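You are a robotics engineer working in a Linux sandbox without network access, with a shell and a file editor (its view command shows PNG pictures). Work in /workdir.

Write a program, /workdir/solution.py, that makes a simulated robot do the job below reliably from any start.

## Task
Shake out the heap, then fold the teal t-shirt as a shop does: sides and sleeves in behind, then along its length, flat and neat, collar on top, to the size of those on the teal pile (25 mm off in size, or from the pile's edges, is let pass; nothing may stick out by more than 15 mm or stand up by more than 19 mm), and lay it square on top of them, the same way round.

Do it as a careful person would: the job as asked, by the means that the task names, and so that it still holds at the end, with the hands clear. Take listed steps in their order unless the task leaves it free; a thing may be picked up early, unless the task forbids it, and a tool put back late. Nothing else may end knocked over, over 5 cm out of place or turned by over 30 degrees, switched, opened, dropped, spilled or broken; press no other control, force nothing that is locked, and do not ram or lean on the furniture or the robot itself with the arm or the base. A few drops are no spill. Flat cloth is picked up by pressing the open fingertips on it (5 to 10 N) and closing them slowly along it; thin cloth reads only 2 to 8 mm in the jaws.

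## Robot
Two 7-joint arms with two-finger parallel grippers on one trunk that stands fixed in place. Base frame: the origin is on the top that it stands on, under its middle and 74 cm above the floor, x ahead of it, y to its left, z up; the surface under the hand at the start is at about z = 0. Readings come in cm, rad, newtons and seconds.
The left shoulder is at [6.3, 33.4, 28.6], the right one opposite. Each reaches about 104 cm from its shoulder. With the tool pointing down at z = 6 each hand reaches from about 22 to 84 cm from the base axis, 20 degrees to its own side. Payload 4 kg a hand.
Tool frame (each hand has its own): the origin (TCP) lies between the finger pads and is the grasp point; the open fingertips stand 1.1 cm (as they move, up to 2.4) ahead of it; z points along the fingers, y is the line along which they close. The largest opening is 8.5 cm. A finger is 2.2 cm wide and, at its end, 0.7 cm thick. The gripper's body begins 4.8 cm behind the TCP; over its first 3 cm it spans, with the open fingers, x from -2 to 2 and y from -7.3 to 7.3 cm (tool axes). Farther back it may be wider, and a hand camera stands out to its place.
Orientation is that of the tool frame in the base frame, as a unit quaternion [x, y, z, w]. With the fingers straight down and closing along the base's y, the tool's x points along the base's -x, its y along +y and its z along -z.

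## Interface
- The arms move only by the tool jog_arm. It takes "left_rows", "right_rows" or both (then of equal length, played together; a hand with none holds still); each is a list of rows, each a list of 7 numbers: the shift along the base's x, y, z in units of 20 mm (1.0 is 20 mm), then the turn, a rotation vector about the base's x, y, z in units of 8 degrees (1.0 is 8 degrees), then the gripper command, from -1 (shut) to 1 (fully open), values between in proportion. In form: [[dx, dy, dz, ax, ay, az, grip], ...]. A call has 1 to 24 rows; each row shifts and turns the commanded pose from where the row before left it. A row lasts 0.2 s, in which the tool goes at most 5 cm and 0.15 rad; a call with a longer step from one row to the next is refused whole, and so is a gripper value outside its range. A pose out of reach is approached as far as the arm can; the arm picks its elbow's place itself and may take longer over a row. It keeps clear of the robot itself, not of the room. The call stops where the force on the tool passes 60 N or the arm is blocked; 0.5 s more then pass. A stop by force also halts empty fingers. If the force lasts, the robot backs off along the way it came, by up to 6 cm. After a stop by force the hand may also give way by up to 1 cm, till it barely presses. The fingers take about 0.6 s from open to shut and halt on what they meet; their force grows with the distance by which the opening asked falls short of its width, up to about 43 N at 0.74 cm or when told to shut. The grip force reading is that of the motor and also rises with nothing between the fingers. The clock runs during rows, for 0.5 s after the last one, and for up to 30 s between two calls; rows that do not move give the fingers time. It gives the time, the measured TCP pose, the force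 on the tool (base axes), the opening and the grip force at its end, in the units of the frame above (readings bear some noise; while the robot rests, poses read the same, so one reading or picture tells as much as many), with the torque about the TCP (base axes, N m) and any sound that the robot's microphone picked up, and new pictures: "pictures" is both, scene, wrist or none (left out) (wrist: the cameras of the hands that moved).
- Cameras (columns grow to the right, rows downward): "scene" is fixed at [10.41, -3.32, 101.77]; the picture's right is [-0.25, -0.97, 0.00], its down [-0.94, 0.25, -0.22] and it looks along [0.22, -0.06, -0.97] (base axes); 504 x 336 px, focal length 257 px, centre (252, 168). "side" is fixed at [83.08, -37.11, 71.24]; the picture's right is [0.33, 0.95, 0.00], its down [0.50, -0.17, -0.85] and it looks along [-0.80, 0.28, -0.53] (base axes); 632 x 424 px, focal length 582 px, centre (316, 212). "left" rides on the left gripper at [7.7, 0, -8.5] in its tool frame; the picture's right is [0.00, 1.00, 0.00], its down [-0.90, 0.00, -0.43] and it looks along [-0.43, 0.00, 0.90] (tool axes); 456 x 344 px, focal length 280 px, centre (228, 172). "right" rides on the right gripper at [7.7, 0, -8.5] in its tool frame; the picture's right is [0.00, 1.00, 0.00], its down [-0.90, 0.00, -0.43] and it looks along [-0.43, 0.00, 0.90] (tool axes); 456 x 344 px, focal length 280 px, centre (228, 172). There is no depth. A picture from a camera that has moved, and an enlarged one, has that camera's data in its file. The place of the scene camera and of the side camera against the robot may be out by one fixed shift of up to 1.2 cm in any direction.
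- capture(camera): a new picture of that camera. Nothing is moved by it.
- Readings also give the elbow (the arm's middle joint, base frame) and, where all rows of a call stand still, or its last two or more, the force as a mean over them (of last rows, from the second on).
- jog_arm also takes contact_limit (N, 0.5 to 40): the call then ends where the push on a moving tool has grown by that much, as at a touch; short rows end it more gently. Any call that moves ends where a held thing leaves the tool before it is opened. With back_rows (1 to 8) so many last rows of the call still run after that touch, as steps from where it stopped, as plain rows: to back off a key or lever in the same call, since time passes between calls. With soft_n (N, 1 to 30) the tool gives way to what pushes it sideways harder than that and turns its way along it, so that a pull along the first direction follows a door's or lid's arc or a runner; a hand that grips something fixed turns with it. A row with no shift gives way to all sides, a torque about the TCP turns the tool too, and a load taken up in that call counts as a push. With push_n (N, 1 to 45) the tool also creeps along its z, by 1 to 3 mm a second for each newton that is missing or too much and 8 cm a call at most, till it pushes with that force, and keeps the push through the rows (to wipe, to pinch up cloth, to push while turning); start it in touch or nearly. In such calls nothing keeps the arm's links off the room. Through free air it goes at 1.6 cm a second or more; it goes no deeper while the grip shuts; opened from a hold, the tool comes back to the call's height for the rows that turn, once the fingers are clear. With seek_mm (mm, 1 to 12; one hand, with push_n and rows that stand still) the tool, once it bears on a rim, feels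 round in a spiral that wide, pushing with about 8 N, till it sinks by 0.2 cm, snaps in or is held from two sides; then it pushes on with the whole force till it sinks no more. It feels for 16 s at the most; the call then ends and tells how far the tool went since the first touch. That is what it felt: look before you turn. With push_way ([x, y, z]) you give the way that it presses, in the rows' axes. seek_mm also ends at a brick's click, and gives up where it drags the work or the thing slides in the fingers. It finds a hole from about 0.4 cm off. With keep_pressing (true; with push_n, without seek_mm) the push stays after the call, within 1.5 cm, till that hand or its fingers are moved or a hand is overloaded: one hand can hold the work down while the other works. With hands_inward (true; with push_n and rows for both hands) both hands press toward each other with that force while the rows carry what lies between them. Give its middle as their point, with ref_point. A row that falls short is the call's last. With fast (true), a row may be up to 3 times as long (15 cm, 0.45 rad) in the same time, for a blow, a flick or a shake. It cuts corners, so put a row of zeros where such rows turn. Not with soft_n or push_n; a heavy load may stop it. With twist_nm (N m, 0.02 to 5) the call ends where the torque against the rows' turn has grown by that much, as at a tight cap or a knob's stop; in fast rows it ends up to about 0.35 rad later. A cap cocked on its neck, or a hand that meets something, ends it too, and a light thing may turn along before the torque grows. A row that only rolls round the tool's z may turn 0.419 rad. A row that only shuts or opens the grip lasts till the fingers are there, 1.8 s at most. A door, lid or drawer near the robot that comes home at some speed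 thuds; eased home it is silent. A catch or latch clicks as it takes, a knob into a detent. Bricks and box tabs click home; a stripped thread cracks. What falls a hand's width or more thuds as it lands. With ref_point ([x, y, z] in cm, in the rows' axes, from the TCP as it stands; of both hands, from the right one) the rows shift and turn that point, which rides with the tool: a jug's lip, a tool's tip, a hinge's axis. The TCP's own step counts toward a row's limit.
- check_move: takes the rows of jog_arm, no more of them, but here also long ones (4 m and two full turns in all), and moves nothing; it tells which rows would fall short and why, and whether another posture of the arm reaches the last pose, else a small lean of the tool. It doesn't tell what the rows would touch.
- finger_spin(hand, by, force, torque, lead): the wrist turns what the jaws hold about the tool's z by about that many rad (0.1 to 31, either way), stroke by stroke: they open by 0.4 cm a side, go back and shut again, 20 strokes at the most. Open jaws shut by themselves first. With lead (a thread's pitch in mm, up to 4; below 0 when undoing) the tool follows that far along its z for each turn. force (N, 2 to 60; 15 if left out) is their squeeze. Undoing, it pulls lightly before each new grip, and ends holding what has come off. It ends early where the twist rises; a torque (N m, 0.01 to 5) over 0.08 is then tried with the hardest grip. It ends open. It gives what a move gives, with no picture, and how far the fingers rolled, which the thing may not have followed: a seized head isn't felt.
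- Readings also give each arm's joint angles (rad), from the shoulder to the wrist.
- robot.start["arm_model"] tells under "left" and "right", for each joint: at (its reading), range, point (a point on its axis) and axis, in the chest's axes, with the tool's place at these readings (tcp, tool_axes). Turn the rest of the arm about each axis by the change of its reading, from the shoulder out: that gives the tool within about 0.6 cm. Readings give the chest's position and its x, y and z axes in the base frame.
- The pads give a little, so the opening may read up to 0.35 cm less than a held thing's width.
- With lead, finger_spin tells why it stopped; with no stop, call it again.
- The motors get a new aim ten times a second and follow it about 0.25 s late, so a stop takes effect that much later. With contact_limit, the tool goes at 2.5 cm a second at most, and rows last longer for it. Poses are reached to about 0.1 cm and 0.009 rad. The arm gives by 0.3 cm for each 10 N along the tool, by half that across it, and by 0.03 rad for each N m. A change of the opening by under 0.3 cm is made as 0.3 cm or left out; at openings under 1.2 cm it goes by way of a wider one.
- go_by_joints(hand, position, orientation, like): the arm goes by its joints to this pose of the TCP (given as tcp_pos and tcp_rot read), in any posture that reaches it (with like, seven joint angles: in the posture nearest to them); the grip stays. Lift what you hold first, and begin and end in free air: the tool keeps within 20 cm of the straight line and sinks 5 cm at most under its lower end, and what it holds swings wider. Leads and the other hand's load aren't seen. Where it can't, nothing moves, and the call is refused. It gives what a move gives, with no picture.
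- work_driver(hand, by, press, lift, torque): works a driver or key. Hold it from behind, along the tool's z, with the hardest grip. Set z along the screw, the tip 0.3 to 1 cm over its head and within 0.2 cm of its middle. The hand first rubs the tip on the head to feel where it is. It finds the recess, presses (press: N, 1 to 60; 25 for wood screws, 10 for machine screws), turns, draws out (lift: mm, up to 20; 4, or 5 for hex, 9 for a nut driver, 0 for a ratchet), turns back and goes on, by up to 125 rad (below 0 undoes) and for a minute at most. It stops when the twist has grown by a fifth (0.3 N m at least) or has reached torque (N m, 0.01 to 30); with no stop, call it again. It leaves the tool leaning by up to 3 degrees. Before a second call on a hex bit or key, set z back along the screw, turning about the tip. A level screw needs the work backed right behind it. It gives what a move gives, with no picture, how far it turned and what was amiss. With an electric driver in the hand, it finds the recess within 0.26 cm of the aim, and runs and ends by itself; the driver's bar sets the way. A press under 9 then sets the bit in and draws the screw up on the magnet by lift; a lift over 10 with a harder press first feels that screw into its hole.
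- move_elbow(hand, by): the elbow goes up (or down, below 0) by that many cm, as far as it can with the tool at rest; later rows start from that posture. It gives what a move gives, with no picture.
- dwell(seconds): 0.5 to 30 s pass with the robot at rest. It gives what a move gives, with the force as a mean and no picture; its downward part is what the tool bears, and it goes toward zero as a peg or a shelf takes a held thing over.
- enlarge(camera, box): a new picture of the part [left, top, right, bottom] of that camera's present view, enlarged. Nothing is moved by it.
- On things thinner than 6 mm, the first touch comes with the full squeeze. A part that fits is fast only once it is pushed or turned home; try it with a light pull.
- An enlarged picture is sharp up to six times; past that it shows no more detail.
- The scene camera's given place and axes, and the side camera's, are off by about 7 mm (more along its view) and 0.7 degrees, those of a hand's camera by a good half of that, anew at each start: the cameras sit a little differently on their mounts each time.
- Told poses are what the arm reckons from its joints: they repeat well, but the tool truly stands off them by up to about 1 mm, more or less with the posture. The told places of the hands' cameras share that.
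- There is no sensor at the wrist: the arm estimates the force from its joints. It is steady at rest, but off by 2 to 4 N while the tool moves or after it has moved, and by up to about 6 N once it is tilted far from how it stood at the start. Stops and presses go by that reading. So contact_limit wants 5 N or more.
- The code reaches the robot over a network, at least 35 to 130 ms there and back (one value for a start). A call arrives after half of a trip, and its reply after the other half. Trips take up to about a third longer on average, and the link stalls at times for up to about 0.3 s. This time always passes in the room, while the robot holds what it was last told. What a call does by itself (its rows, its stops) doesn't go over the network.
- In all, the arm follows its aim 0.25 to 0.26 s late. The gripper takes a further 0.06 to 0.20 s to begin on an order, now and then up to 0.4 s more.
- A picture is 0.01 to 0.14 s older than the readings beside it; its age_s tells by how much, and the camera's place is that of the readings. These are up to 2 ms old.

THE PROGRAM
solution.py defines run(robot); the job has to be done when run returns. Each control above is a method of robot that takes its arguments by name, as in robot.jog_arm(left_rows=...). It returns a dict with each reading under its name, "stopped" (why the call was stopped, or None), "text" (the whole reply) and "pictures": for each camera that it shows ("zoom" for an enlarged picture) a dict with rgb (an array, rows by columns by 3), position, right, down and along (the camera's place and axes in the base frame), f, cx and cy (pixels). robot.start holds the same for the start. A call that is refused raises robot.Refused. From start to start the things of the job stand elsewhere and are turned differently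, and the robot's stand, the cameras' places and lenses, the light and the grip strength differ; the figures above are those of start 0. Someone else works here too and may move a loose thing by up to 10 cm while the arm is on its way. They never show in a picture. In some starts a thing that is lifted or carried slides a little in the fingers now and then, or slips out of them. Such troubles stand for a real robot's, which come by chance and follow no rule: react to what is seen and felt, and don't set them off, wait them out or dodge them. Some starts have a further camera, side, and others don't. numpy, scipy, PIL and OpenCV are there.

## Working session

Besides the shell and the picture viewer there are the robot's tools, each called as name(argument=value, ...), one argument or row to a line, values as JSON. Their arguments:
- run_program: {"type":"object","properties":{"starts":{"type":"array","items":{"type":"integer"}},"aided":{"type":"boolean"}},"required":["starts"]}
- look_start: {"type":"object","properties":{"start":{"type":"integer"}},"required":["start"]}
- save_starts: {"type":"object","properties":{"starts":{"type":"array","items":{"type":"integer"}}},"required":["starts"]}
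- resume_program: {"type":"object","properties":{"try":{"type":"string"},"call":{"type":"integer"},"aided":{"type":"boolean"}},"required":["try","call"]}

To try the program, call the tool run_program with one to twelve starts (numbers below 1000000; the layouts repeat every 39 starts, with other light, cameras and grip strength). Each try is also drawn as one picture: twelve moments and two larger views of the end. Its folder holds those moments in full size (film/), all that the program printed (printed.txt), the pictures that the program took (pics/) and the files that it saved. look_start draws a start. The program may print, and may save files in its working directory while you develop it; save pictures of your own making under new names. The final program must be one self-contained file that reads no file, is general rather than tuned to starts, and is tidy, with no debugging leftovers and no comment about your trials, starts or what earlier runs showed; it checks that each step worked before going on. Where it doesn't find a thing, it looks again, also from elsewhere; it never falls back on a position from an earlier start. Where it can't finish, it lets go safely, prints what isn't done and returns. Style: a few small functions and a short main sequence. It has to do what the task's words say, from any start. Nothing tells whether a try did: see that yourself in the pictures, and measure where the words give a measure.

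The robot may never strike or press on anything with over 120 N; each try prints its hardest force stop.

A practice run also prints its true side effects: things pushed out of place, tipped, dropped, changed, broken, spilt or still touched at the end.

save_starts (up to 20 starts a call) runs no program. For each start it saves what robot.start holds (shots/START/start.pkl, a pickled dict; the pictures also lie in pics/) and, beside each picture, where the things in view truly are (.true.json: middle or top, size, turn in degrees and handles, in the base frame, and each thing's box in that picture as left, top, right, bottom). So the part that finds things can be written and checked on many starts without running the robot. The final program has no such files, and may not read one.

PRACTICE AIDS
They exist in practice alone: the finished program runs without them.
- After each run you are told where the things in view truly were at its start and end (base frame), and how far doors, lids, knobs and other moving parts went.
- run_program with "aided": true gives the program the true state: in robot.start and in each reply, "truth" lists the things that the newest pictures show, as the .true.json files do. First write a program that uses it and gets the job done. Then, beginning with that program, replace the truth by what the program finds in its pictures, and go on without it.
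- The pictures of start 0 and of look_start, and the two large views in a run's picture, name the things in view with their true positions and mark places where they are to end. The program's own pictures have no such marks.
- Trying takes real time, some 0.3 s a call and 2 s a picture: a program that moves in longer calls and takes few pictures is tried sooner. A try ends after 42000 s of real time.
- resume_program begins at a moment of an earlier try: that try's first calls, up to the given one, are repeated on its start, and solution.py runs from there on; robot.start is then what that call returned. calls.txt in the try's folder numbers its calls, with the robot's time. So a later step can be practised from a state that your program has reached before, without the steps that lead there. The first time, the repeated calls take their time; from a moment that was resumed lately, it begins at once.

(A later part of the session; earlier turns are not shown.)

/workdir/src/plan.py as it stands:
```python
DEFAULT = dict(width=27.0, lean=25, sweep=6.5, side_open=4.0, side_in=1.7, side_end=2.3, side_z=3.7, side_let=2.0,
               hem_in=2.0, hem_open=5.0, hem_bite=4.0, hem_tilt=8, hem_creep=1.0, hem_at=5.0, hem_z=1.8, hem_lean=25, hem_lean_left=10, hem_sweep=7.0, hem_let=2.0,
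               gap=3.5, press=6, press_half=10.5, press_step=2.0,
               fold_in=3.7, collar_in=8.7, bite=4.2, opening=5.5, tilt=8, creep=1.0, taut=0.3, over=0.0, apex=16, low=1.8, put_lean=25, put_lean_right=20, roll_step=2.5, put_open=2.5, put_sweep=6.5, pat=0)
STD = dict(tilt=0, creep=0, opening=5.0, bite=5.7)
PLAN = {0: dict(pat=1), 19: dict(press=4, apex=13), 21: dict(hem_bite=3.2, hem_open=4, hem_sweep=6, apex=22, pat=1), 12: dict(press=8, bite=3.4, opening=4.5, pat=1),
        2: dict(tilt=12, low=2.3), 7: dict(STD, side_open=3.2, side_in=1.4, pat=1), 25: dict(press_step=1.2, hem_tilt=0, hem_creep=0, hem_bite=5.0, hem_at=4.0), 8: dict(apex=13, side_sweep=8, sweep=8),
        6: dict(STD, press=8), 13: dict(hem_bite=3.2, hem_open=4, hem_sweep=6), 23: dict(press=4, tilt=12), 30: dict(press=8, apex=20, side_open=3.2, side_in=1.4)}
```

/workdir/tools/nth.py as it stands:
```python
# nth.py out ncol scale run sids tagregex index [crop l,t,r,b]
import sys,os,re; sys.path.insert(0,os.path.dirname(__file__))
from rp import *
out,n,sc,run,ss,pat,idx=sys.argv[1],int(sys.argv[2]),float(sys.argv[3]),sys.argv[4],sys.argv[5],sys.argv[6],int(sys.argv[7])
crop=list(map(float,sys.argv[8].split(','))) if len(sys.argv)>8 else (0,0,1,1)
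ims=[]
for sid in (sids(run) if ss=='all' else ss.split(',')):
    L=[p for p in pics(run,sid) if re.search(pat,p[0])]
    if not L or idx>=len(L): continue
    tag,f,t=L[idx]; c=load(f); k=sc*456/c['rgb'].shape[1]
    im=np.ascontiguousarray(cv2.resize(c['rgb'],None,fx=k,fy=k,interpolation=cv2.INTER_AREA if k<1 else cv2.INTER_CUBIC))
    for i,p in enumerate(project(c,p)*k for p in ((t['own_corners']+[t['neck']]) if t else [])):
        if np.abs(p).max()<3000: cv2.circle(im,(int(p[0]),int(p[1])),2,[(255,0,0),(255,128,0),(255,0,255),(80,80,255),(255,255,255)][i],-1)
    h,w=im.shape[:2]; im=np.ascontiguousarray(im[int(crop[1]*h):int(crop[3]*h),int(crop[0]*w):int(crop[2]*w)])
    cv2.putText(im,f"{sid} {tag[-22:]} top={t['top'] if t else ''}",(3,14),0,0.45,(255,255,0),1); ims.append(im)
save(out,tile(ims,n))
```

View /workdir/view/a.png

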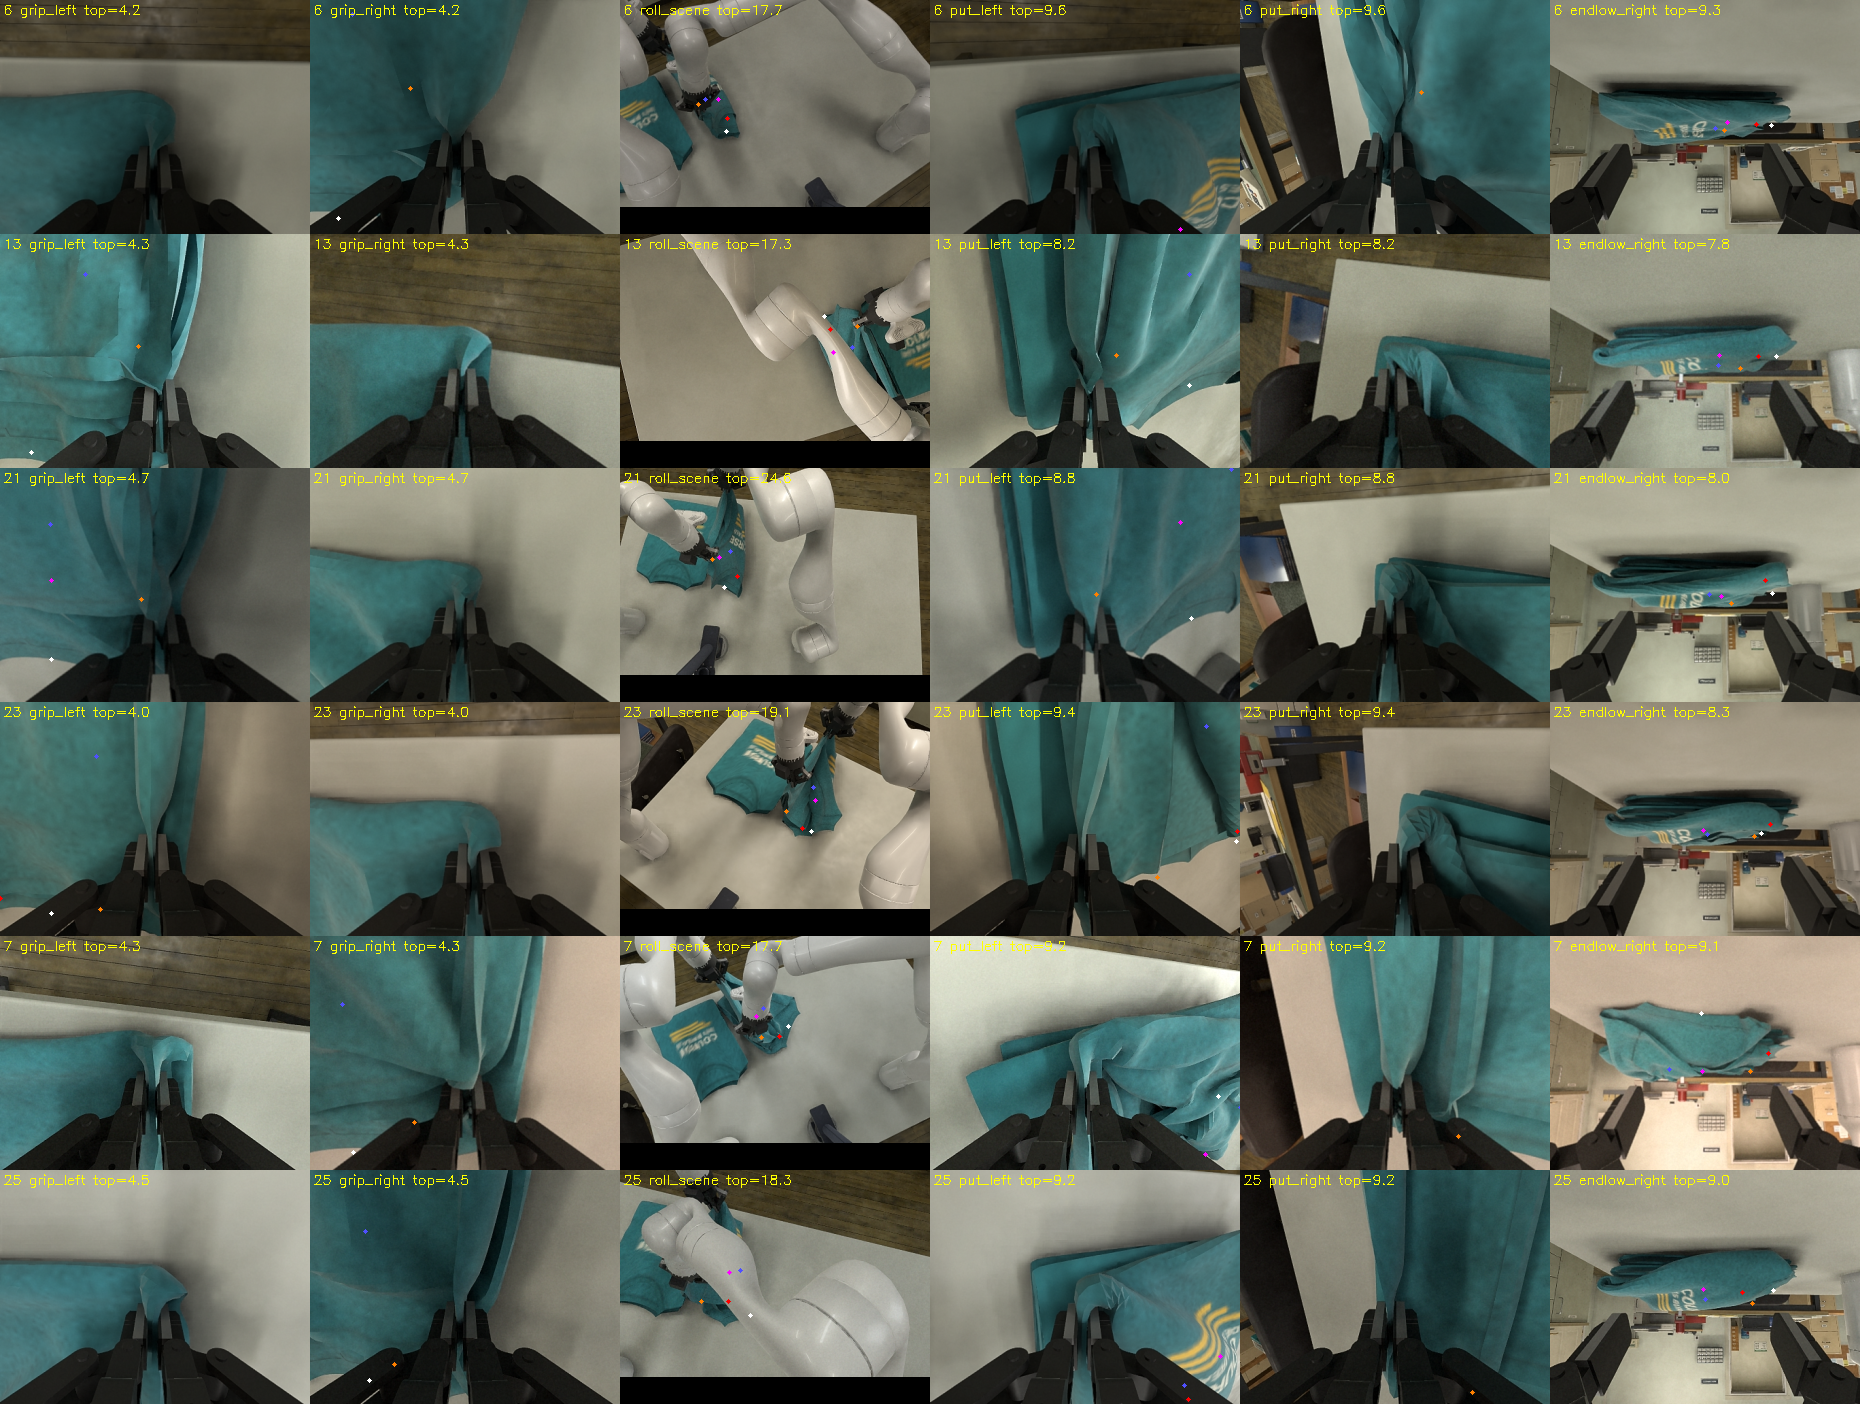

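View /workdir/view/b.png

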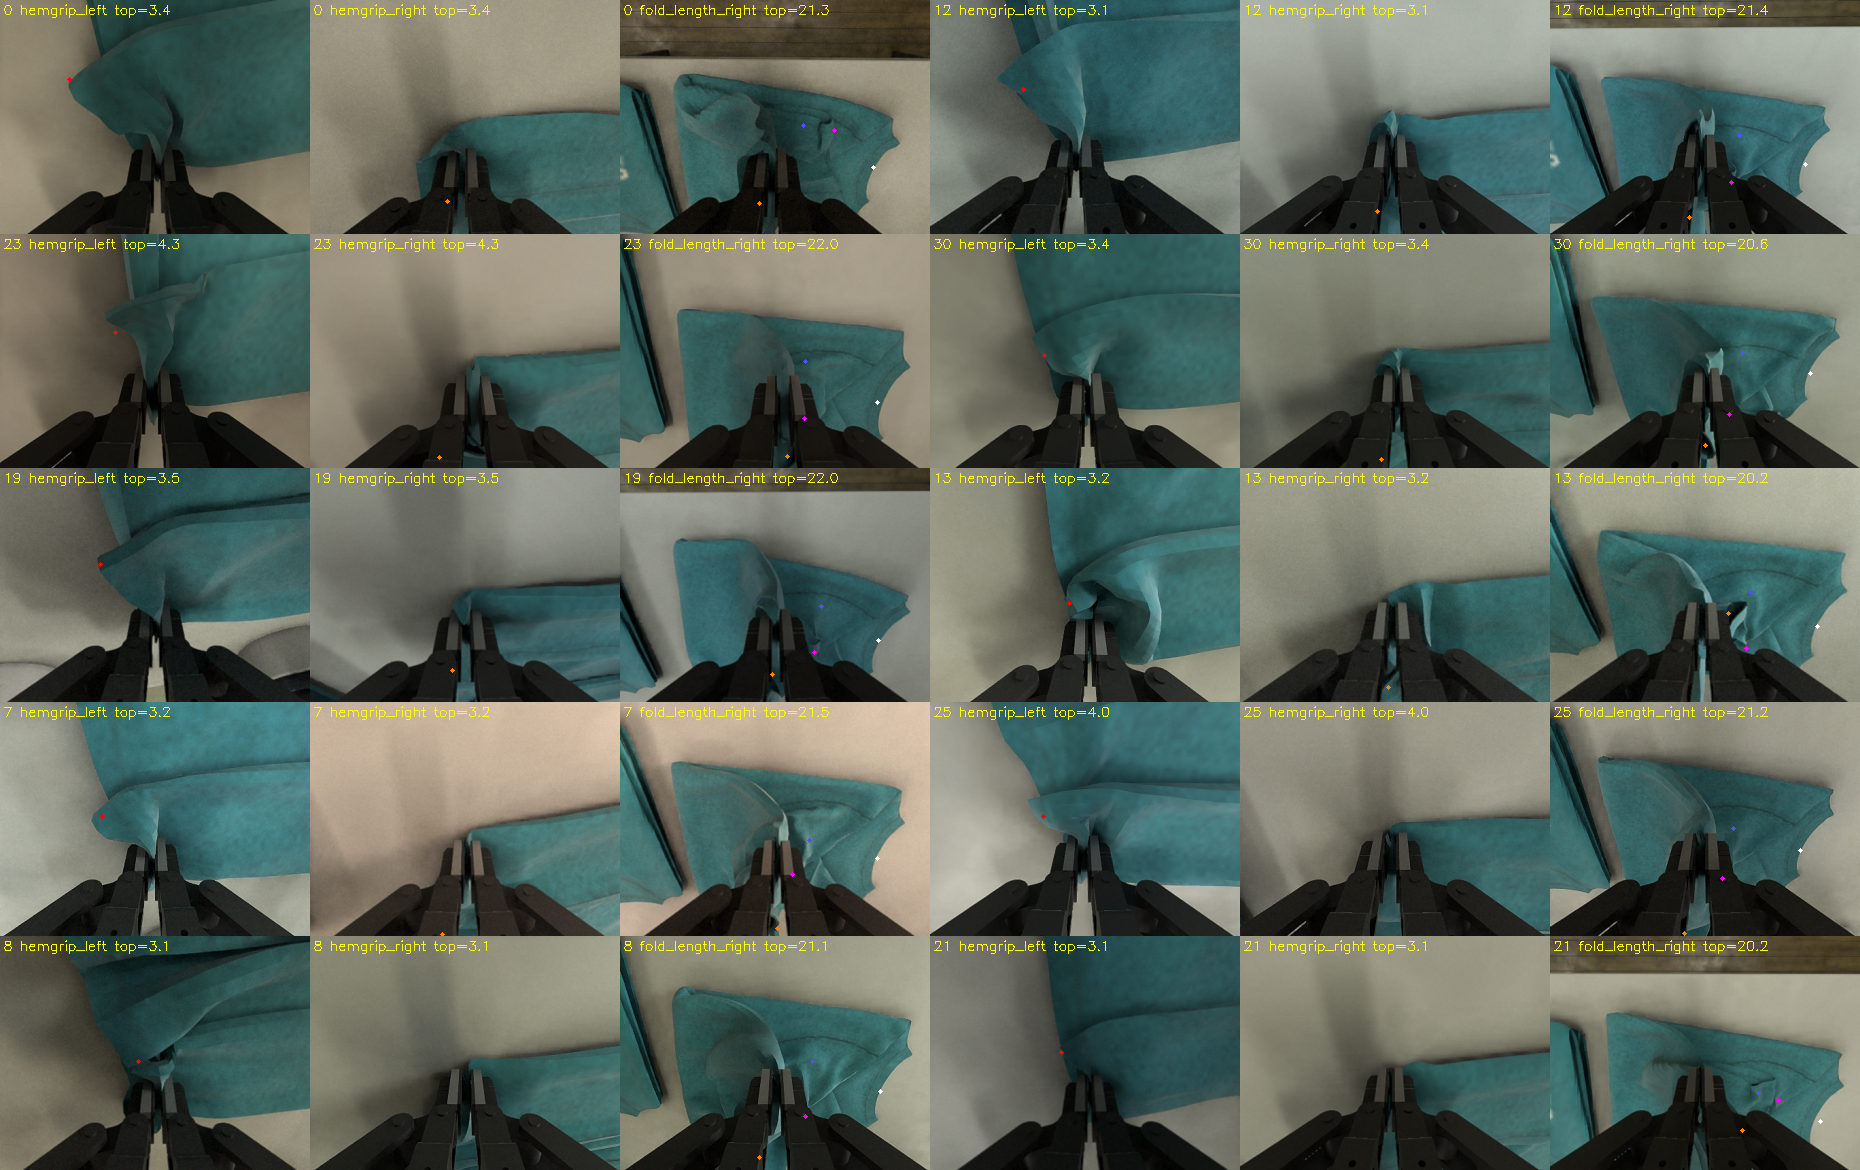

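```bash
cd /workdir; ls runs | tr '\n' ' '; echo; grep "## collar" runs/016_start19/log.txt; for r in 012; do for d in runs/${r}_start*; do echo $d; grep " PIC " $d/log.txt | awk '{print $3}' | tr '\n' ' '; echo; done; done | head -8; python tools/nth.py view/a.png 4 0.95 012 all 'end0' 0;  python tools/nth.py view/b.png 4 0.95 015 all 'end0' 0
```

```text
002_start1 004_start0 005_start1 005_start16 005_start30 006_start0 006_start1 006_start12 006_start16 006_start23 006_start28 006_start3 006_start34 006_start5 006_start6 006_start7 006_start9 007_start0 007_start1 007_start12 007_start16 007_start23 007_start28 007_start3 007_start34 007_start5 007_start6 007_start7 007_start9 008_start0 008_start1 008_start13 008_start19 008_start21 008_start23 008_start25 008_start30 008_start36 008_start6 008_start7 008_start8 009_start0 009_start1 009_start13 009_start19 009_start2 009_start23 009_start25 009_start3 009_start30 009_start5 009_start7 009_start8 010_start7 011_start23 012_start0 012_start1 012_start13 012_start19 012_start2 012_start21 012_start23 012_start25 012_start3 012_start30 012_start7 012_start8 013_start0 014_start0 014_start12 014_start13 014_start19 014_start2 014_start21 014_start23 014_start25 014_start30 014_start6 014_start7 014_start8 015_start0 015_start12 015_start13 015_start19 015_start2 015_start21 015_start23 015_start25 015_start30 015_start6 015_start7 015_start8 016_start0 016_start12 016_start13 016_start19 016_start2 016_start21 016_start23 016_start25 016_start30 016_start6 016_start7 016_start8 
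## collar neck=[33.6, -47.5, 0.0] heading=85.48 score=0.83 yellow=0.0
## collar neck=[31.9, -49.0, 0.0] heading=88.99 score=0.77 yellow=55.62
## collar neck=[26.3, -47.5, 0.0] heading=85.84 score=0.87 yellow=0.0
## collar neck=[19.2, -47.6, 0.0] heading=80.98 score=0.83 yellow=0.0
## collar neck=[41.3, 6.9, 0.0] heading=64.93 score=0.72 yellow=0.0
runs/012_start0
find_pile-look_left find_pile-look_left lift_heap-overview_right lift_heap-find_tip_left catch_lowest_right catch_lowest_right lay_diagonal-look_left spread-overview_right dragged_scene dragged_side folded_scene folded_side fold_sides-overview_right up_scene up_side over_side hem_side put_side spread_side end0_left end1_left end_side endlow_right post0_left post1_left post_side postlow_right 
runs/012_start1
find_pile-look_left find_pile-look_left lift_heap-overview_right lift_heap-find_tip_left catch_lowest_right catch_lowest_right lay_diagonal-look_left spread-overview_right dragged_scene dragged_side folded_scene folded_side fold_sides-overview_right up_scene up_side over_side hem_side put_side end0_left end1_left end_side endlow_right post0_left post1_left post_side postlow_right 
runs/012_start13
find_pile-look_left find_pile-look_left lift_heap-overview_right lift_heap-find_tip_right lift_heap-overview_right lift_heap-find_tip_left catch_lowest_right catch_lowest_right lay_diagonal-look_left spread-overview_right dragged_scene dragged_side folded_scene folded_side fold_sides-overview_right up_scene up_side over_side hem_side put_side spread_side end0_left end1_left end_side endlow_right post0_left post1_left post_side postlow_right 
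runs/012_start19
find_pile-look_left find_pile-look_left lift_heap-overview_right lift_heap-find_tip_left catch_lowest_right catch_lowest_right lay_diagonal-look_left spread-overview_right dragged_scene dragged_side folded_scene folded_side fold_sides-overview_right up_scene up_side over_side hem_side put_side spread_side end0_left end1_left end_side endlow_right post0_left post1_left post_side postlow_right 
```

View /workdir/view/a.png

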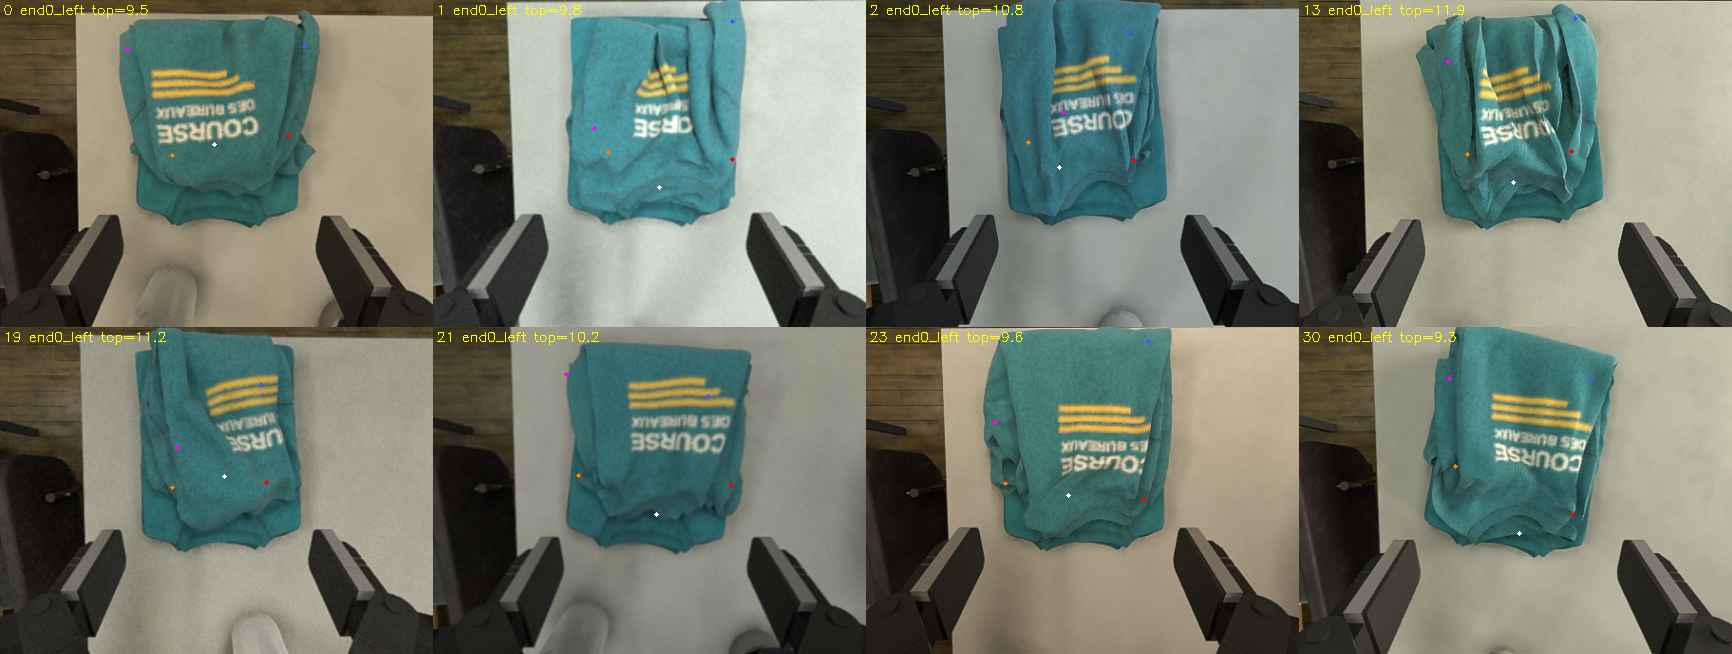

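View /workdir/view/b.png

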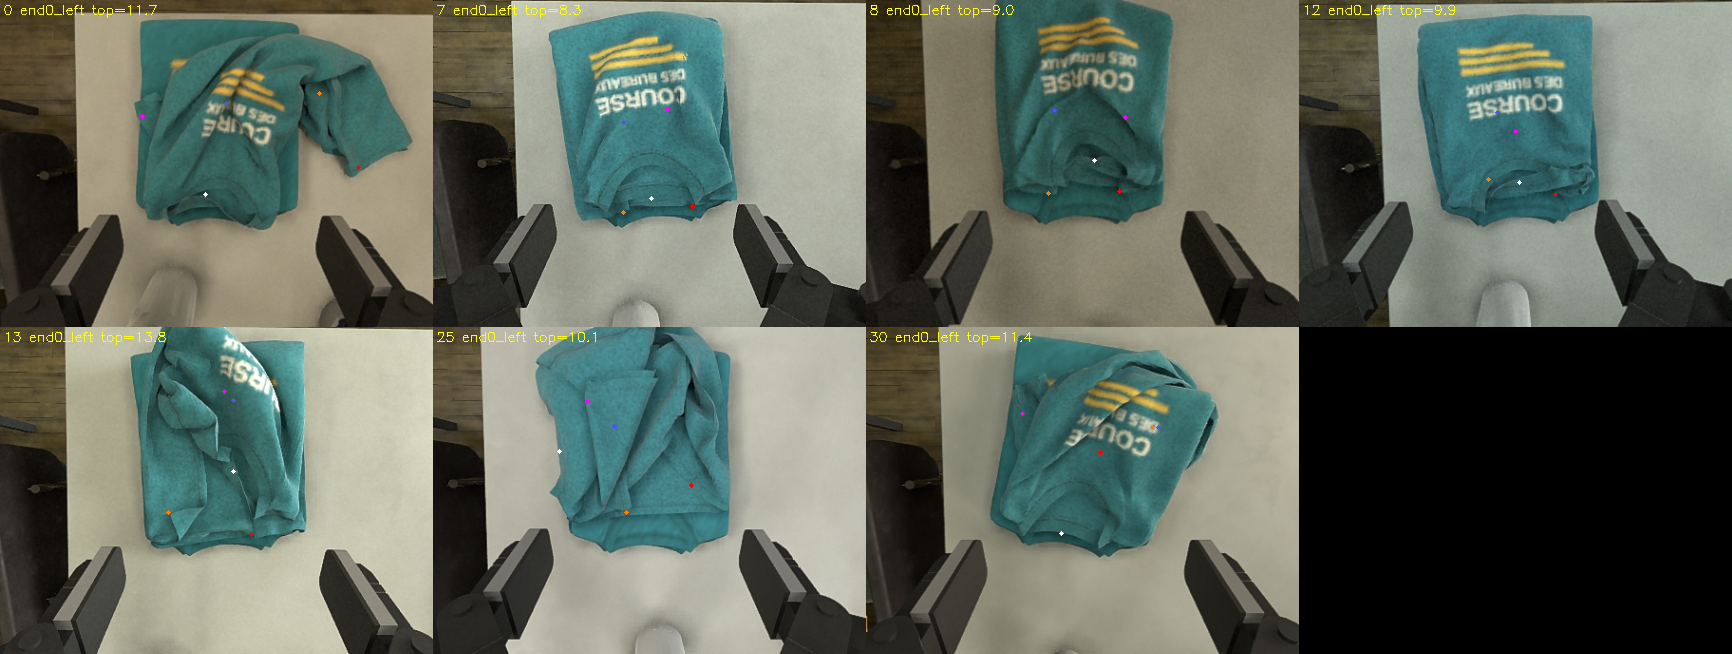

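```bash
cd /workdir; python tools/nth.py view/a.png 4 1.55 016 0,12,30,7,21,13,6,23 'fold_length-look_at_packet' 0 0.2,0.05,0.82,0.8; grep " PIC " runs/015_start7/log.txt | awk '{print $3}' | tr '\n' ' '; cat old/src15/plan.py; sed -n '/^def fold_length/,/^def do_job/p' old/src15/main.py
```

```text
find_pile-look_left find_pile-look_left lift_heap-overview_right lift_heap-find_tip_right catch_lowest_left catch_lowest_left lay_diagonal-look_right draw_over_edge-overview_right draw_over_edge-overview_right draw_over_edge-overview_right side_side fold_far_side-overview_right drawn_scene drawn_side fold_length_left hem_side fold_length-look_left clamp_side lifted_scene lifted_side over_side put_side end0_left end1_left end_side endlow_right DEFAULT = dict(last=2.3, regrip=(1.0, 1.0), taut=2.0, ridge=14.3, ridge_sweep=0.0, width=27.0, short=4.0, lean=25, sweep=4.0,
               hem="u", hem_half=10.0, hem_open=5.0, hem_tilt=4, hem_at=4.5, hem_cam=0, hem_lean=12, hem_sweep=4.0,
               half=10.5, outer=1.0, opening=7.5, tilt=4, force=7, hang=31.0, beyond=1.0, rest=29.5, pitch=20, low=4.0, put_sweep=5.0, put_open=3.0)
PLAN = {
 0: {},
 19: dict(hem_tilt=0, tilt=0, opening=6.5),
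 23: dict(hem_tilt=8, tilt=10, opening=7.5),
 6: dict(hem="v", hem_cam=180, hem_tilt=0, hem_open=6.0),
 21: dict(hem="v", hem_cam=180, hem_tilt=0, hem_open=7.0, half=9.6),
 13: dict(hem_at=6.0, opening=8.3, hem_open=6.0),
 12: dict(hem_sweep=0.0, put_sweep=0.0, sweep=0.0, hem_at=3.0),
 8: dict(ridge_sweep=3.0, hem_open=4.0, half=9.6),
 25: dict(hem_lean=25, pitch=30, put_open=4.5),
 30: dict(hem_lean=0, hem_sweep=6.0, pitch=5, put_sweep=7.0),
 2: dict(hem_at=7.5, opening=6.0, outer=0.0),
 7: dict(hem_half=11.0, half=11.5, force=10),
}
for i, sid in enumerate(PLAN):
    PLAN[sid].update(last=(2.3, 0.75)[i % 2], regrip=((0.45, 1.0), (0.7, 1.0), (1.0, 1.0))[i % 3])
def fold_length(arms, pile, plan):
    """Take the strip's hem, draw the strip up to the pile and lay the hem on the shoulders."""
    origin, u, far = find_collar(plan)
    sides = {d: [plan.edge(origin + d * u + 6 * s * far * (s > 0), s * far) for s in (1, -1)] for d in (8, 14, 22, 44, 54, 62)}
    note("strip", widths=[np.linalg.norm(a - b) for a, b in sides.values()], mids=[((a + b) / 2 - origin) @ far for a, b in sides.values()])
    low = np.mean(sides[62], 0)
    u = unit(low - np.mean(sides[8], 0))
    half, camera = (V.hem_half, 90) if V.hem == "u" else (np.linalg.norm(np.subtract(*sides[62])) / 2 - V.hem_open / 2 + 0.6, V.hem_cam)
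    grips = abreast(low, 0, bearing(-u), half, camera, V.hem_tilt)
    grips = {hand: (plan.edge(p, u) - (V.hem_open / 2 - 0.8 if V.hem == "u" else 2.0) * u, rot) for hand, (p, rot) in grips.items()}
    note("hem", ends=[(p - origin) @ u for p, _ in grips.values()])
    arms.move({hand: (p + 16 * UP, rot) for hand, (p, rot) in grips.items()})
    arms.pinch(grips, V.hem_open, 0.6)
    y = max(pile.middle[1] - 53, -23)
    x = min(39 + 0.5 * (y + 23), 43, pile.far - 17)

    def both(middle, z, heading=-90, pitch=0, apart=14):
        return abreast(middle, z, heading, half, camera, pitch, apart)

    arms.move(both([x + 1, low[1] + 8], 15), both([x + 2, y + 46], 32, pitch=-10))
    peek("drawn")
    arms.move(both([x + 1, y + 35], 30), both([x, y + 26], 26), both([x, y + 18], 21), step=3.5)
    origin, u, far = find_collar(see_shirt(arms.picture("left"), pile, 0.7), ((3.0, -12), (3.0, 12)))
    arms.move(both(origin + (V.hem_at + 7) * u, 12, bearing(-u), -5, 8), both(origin + (V.hem_at + 3) * u, 4.2, bearing(-u), -V.hem_lean, 3), step=3)
    peek("hem", ("side",))
    arms.release(HANDS, {hand: -V.hem_sweep * u for hand in HANDS}, 2.5 if V.hem == "u" else 4.5, rise=7)
    arms.move({"right": ([36, -42, 22], 0, 1), "left": ([46, y + 16, 22], 0, 1)})
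    return see_shirt(arms.look("left", at_height(origin + 12 * u + 2 * far, 46), origin + 12 * u - 3 * far), pile, 1.0)


def lay_on_pile(arms, pile, plan):
    """Take all layers at the shoulders, lift the folded shirt and lay it on the pile, front up."""
    origin, u, far = find_collar(plan)
    sides = {d: [plan.edge(origin + d * u, s * far) for s in (1, -1)] for d in (8, 14, 20, 26)}
    note("packet", widths=[np.linalg.norm(a - b) for a, b in sides.values()], mids=[((a + b) / 2 - origin) @ far for a, b in sides.values()])
    middle, heading = origin + far * ((np.mean(sides[8] + sides[14], 0) - origin) @ far), bearing(-u)

    def both(p, z, heading, pitch=0, apart=12):
        return abreast(p, z, heading, V.half, 90, pitch, apart)

    arms.move({"left": both(middle + 8 * u, 14, heading)["left"]})
    arms.pinch(both(middle + (V.outer + V.opening / 2) * u, 0, heading, -V.tilt, 0), V.opening, 1.2, V.force)
    peek("clamp", ("side",))
    e, top, hang = way(pile.heading), pile.top, V.hang
    end = pile.middle + 18.1 * e
    arms.move(both(middle + 12 * u + 4 * far, 15, heading), both([48, middle[1] + 24], top + hang - 3, 0.7 * heading), step=3.5)
    peek("lifted")
    arms.move(both([52, pile.middle[1] - 8], top + hang + 3, 0.3 * heading, 10), both(end + V.beyond * e, top + hang + 3, pile.heading, 20), step=3)
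    peek("over", ("side",))
    last = end - V.rest * e
    pitch = np.clip(2 * (last[0] - 25), 0, V.pitch)
    arms.move(both(end + (V.beyond - 1) * e, top + hang - 1.5, pile.heading, 20), both(end + (V.beyond - 9) * e, top + hang - 9, pile.heading, 25),
              both(last + 4 * e, top + 8.5, pile.heading, pitch, 5), both(last, top + V.low, pile.heading, pitch, 3), step=2.5)
    peek("put", ("side",))
    arms.release(HANDS, {hand: -V.put_sweep * e for hand in HANDS}, V.put_open)


def pat_down(arms, pile, gap=1.3):
    """Pat the folds along both sides and the far end with the open fingertips."""
    e, n, z = way(pile.heading), way(pile.heading + 90), pile.top + tip_ahead(8.5) + gap
    legs = []
    spots = [(x, 12, 90) for x in (-10, -5.8, 7, 11.2)] + [(16.5, 9, 0)]
    for x, half, camera in spots:
        def both(h):
            return {hand: (at_height(pile.middle + x * e + SIDE[hand] * half * n, z + h), pile.heading + camera, 1) for hand in HANDS}
        if not legs:
            arms.move(both(14))
        legs += [both(6), both(0), both(0), both(6)]
    arms.move(*legs, step=3)
    arms.move(both(16))


def do_job(robot):
```

View /workdir/view/a.png

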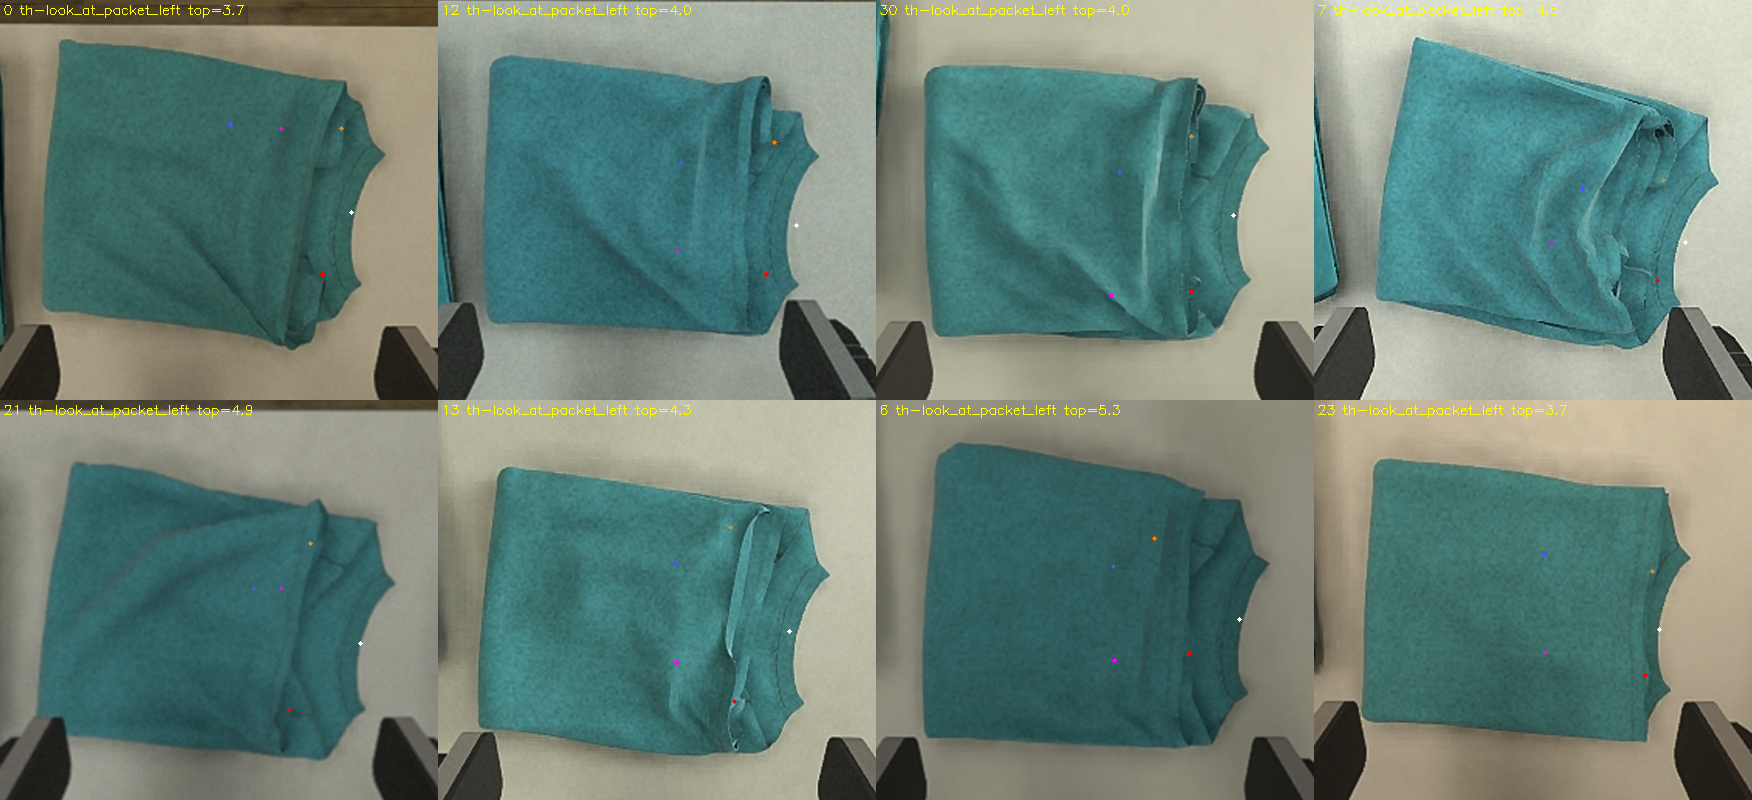

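```bash
cd /workdir; for s in 0 19 21 12 2 7 25 8 6 13 23 30; do echo "== $s"; grep -E "## (half|strip)" runs/016_start$s/log.txt | cut -c1-170;  grep -E "fold_far_side/(take/pinch|release/set_grip)" runs/016_start$s/log.txt | tail -2 | sed -E 's/ real=[0-9]+//; s/F\[[^]]*\]//g' | cut -c1-150; done; python tools/nth.py view/a.png 4 1.25 016 all 'draw_over_edge-overview_right' -1 0.1,0.05,0.95,0.85
```

```text
== 0
## half near=[-12.7, -15.2] grips=[[14.4, 28.6], [65.8, 20.6]]
## strip widths=[25.9, 26.4, 26.9, 29.4, 30.2] mids=[1.1, 1.3, 1.3, 0.4, -0.3]
88 fold_far_side/take/pinch t=225.1 | [49.32, -3.97, 2.66]  w0.2/43.0 | [53.22, -55.83, 2.65]  w0.16/42.8 
90 fold_far_side/release/set_grip t=229.8 | [34.42, -3.24, 3.32]  w2.0/0.0 | [27.36, -54.89, 3.22]  w1.96/0.0 
== 19
## half near=[-14.1, -17.8] grips=[[17.0, 31.5], [67.1, 18.5]]
## strip widths=[22.5, 23.0, 24.7, 28.4, 28.6] mids=[1.2, 1.5, 0.9, -0.6, -0.8]
95 fold_far_side/take/pinch t=283.2 | [49.52, 15.82, 2.64]  w0.11/30.7 | [58.91, -35.06, 2.62]  w0.11/30.8 
97 fold_far_side/release/set_grip t=288.8 | [33.27, 15.86, 3.39]  w1.99/0.1 | [24.01, -35.02, 3.46]  w2.03/0.0 
== 21
## half near=[-14.6, -18.0] grips=[[14.6, 28.5], [65.9, 19.3]]
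## strip widths=[25.2, 22.9, 25.6, 28.0, 28.7] mids=[0.8, 2.2, 0.7, -1.9, -2.9]
87 fold_far_side/take/pinch t=251.2 | [52.41, -7.57, 2.58]  w0.25/35.2 | [58.37, -59.42, 2.7]  w0.19/38.8 
89 fold_far_side/release/set_grip t=257.1 | [34.58, -7.4, 3.22]  w2.01/0.0 | [28.78, -59.22, 3.27]  w2.01/0.0 
== 12
## half near=[-13.9, -15.1] grips=[[16.8, 31.9], [65.8, 19.6]]
## strip widths=[26.0, 23.3, 26.0, 27.8, 28.8] mids=[-0.7, 1.0, 0.1, -0.6, -0.9]
84 fold_far_side/take/pinch t=230.8 | [48.99, 4.5, 2.68]  w0.44/36.1 | [59.12, -44.85, 2.69]  w0.2/22.3 
86 fold_far_side/release/set_grip t=236.7 | [36.66, 5.03, 3.35]  w2.04/0.2 | [24.51, -44.25, 3.36]  w2.0/0.1 
== 2
## half near=[-13.7, -16.3] grips=[[18.2, 33.9], [61.0, 22.0]]
## strip widths=[26.1, 24.3, 25.5, 27.3, 27.2] mids=[-0.7, 0.2, -0.6, -2.3, -2.6]
83 fold_far_side/take/pinch t=216.0 | [52.87, 5.57, 2.69]  w0.32/22.5 | [61.61, -37.87, 2.63]  w0.32/29.9 
85 fold_far_side/release/set_grip t=221.2 | [33.53, 6.2, 3.35]  w2.05/0.2 | [22.83, -36.88, 3.48]  w2.0/0.1 
== 7
## half near=[-13.7, -16.5] grips=[[17.8, 33.5], [65.6, 18.8]]
## strip widths=[27.4, 28.0, 28.0, 25.9, 24.4] mids=[0.2, -0.2, -0.1, -1.5, -2.1]
86 fold_far_side/take/pinch/squeeze t=238.3 | [49.73, 4.1, 2.64]  w0.41/30.2 | [61.92, -44.31, 2.66]  w0.19/31.0 
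88 fold_far_side/release/set_grip t=243.5 | [35.65, 4.42, 3.13]  w1.97/0.1 | [23.53, -44.21, 3.37]  w1.99/0.1 
== 25
## half near=[-15.5, -18.8] grips=[[19.0, 32.8], [67.4, 18.1]]
## strip widths=[25.7, 24.0, 26.4, 25.5, 24.9] mids=[-0.5, 0.6, -0.9, -3.0, -3.6]
90 fold_far_side/take/pinch/squeeze t=266.4 | [51.96, 8.42, 2.68]  w0.25/25.9 | [62.89, -40.9, 2.61]  w0.21/26.0 
92 fold_far_side/release/set_grip t=272.6 | [34.61, 8.64, 3.09]  w2.03/0.1 | [22.46, -40.37, 3.26]  w2.03/0.1 
== 8
## half near=[-14.6, -17.9] grips=[[18.2, 34.0], [66.5, 19.6]]
## strip widths=[28.3, 27.6, 27.4, 24.0, 22.5] mids=[-0.7, -0.5, -0.8, -2.7, -3.2]
88 fold_far_side/take/pinch/squeeze t=250.8 | [57.34, 8.78, 2.68]  w0.23/25.2 | [67.97, -40.45, 2.6]  w0.23/20.5 
90 fold_far_side/release/set_grip t=256.3 | [38.9, 9.2, 3.12]  w2.0/0.0 | [27.13, -39.86, 3.24]  w2.03/0.1 
== 6
## half near=[-13.6, -17.2] grips=[[18.5, 33.5], [62.7, 21.6]]
## strip widths=[27.5, 27.3, 26.9, 29.0, 28.4] mids=[0.2, -0.1, 0.2, -1.5, -2.3]
83 fold_far_side/take/pinch t=220.2 | [58.56, 7.48, 2.56]  w0.17/31.9 | [67.22, -37.43, 2.67]  w0.24/28.6 
85 fold_far_side/release/set_grip t=226.4 | [38.09, 7.74, 3.28]  w1.96/0.1 | [29.39, -37.39, 3.3]  w1.99/0.0 
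== 13
## half near=[-14.2, -17.1] grips=[[18.2, 33.9], [66.7, 19.7]]
## strip widths=[28.2, 28.3, 27.7, 27.4, 27.1] mids=[-0.0, -0.2, -0.1, -1.6, -2.3]
85 fold_far_side/take/pinch t=239.5 | [55.22, -5.18, 2.65]  w0.28/23.1 | [67.0, -54.37, 2.64]  w0.2/33.8 
87 fold_far_side/release/set_grip t=245.4 | [38.37, -5.21, 3.18]  w1.96/0.0 | [27.26, -54.34, 3.24]  w2.0/0.0 
== 23
## half near=[-13.3, -17.5] grips=[[18.6, 33.9], [67.3, 18.9]]
## strip widths=[27.0, 26.7, 26.7, 27.4, 27.8] mids=[0.0, -0.0, 0.1, -1.6, -2.5]
85 fold_far_side/take/pinch/squeeze t=236.9 | [56.48, -7.4, 2.67]  w0.24/26.7 | [66.72, -57.22, 2.65]  w0.2/18.7 
87 fold_far_side/release/set_grip t=242.3 | [39.91, -6.94, 3.31]  w2.04/0.0 | [28.25, -56.66, 3.26]  w2.0/0.1 
== 30
## half near=[-14.9, -18.1] grips=[[18.4, 32.9], [66.4, 18.7]]
## strip widths=[26.2, 26.8, 26.8, 27.7, 27.7] mids=[-1.3, -1.3, -1.2, -0.7, -1.1]
100 fold_far_side/take/pinch t=288.0 | [56.78, 4.44, 2.62]  w0.12/28.8 | [67.2, -44.17, 2.65]  w0.32/37.9 
102 fold_far_side/release/set_grip t=293.2 | [39.29, 4.46, 3.24]  w2.01/0.1 | [28.64, -44.53, 3.36]  w2.01/0.0 
```

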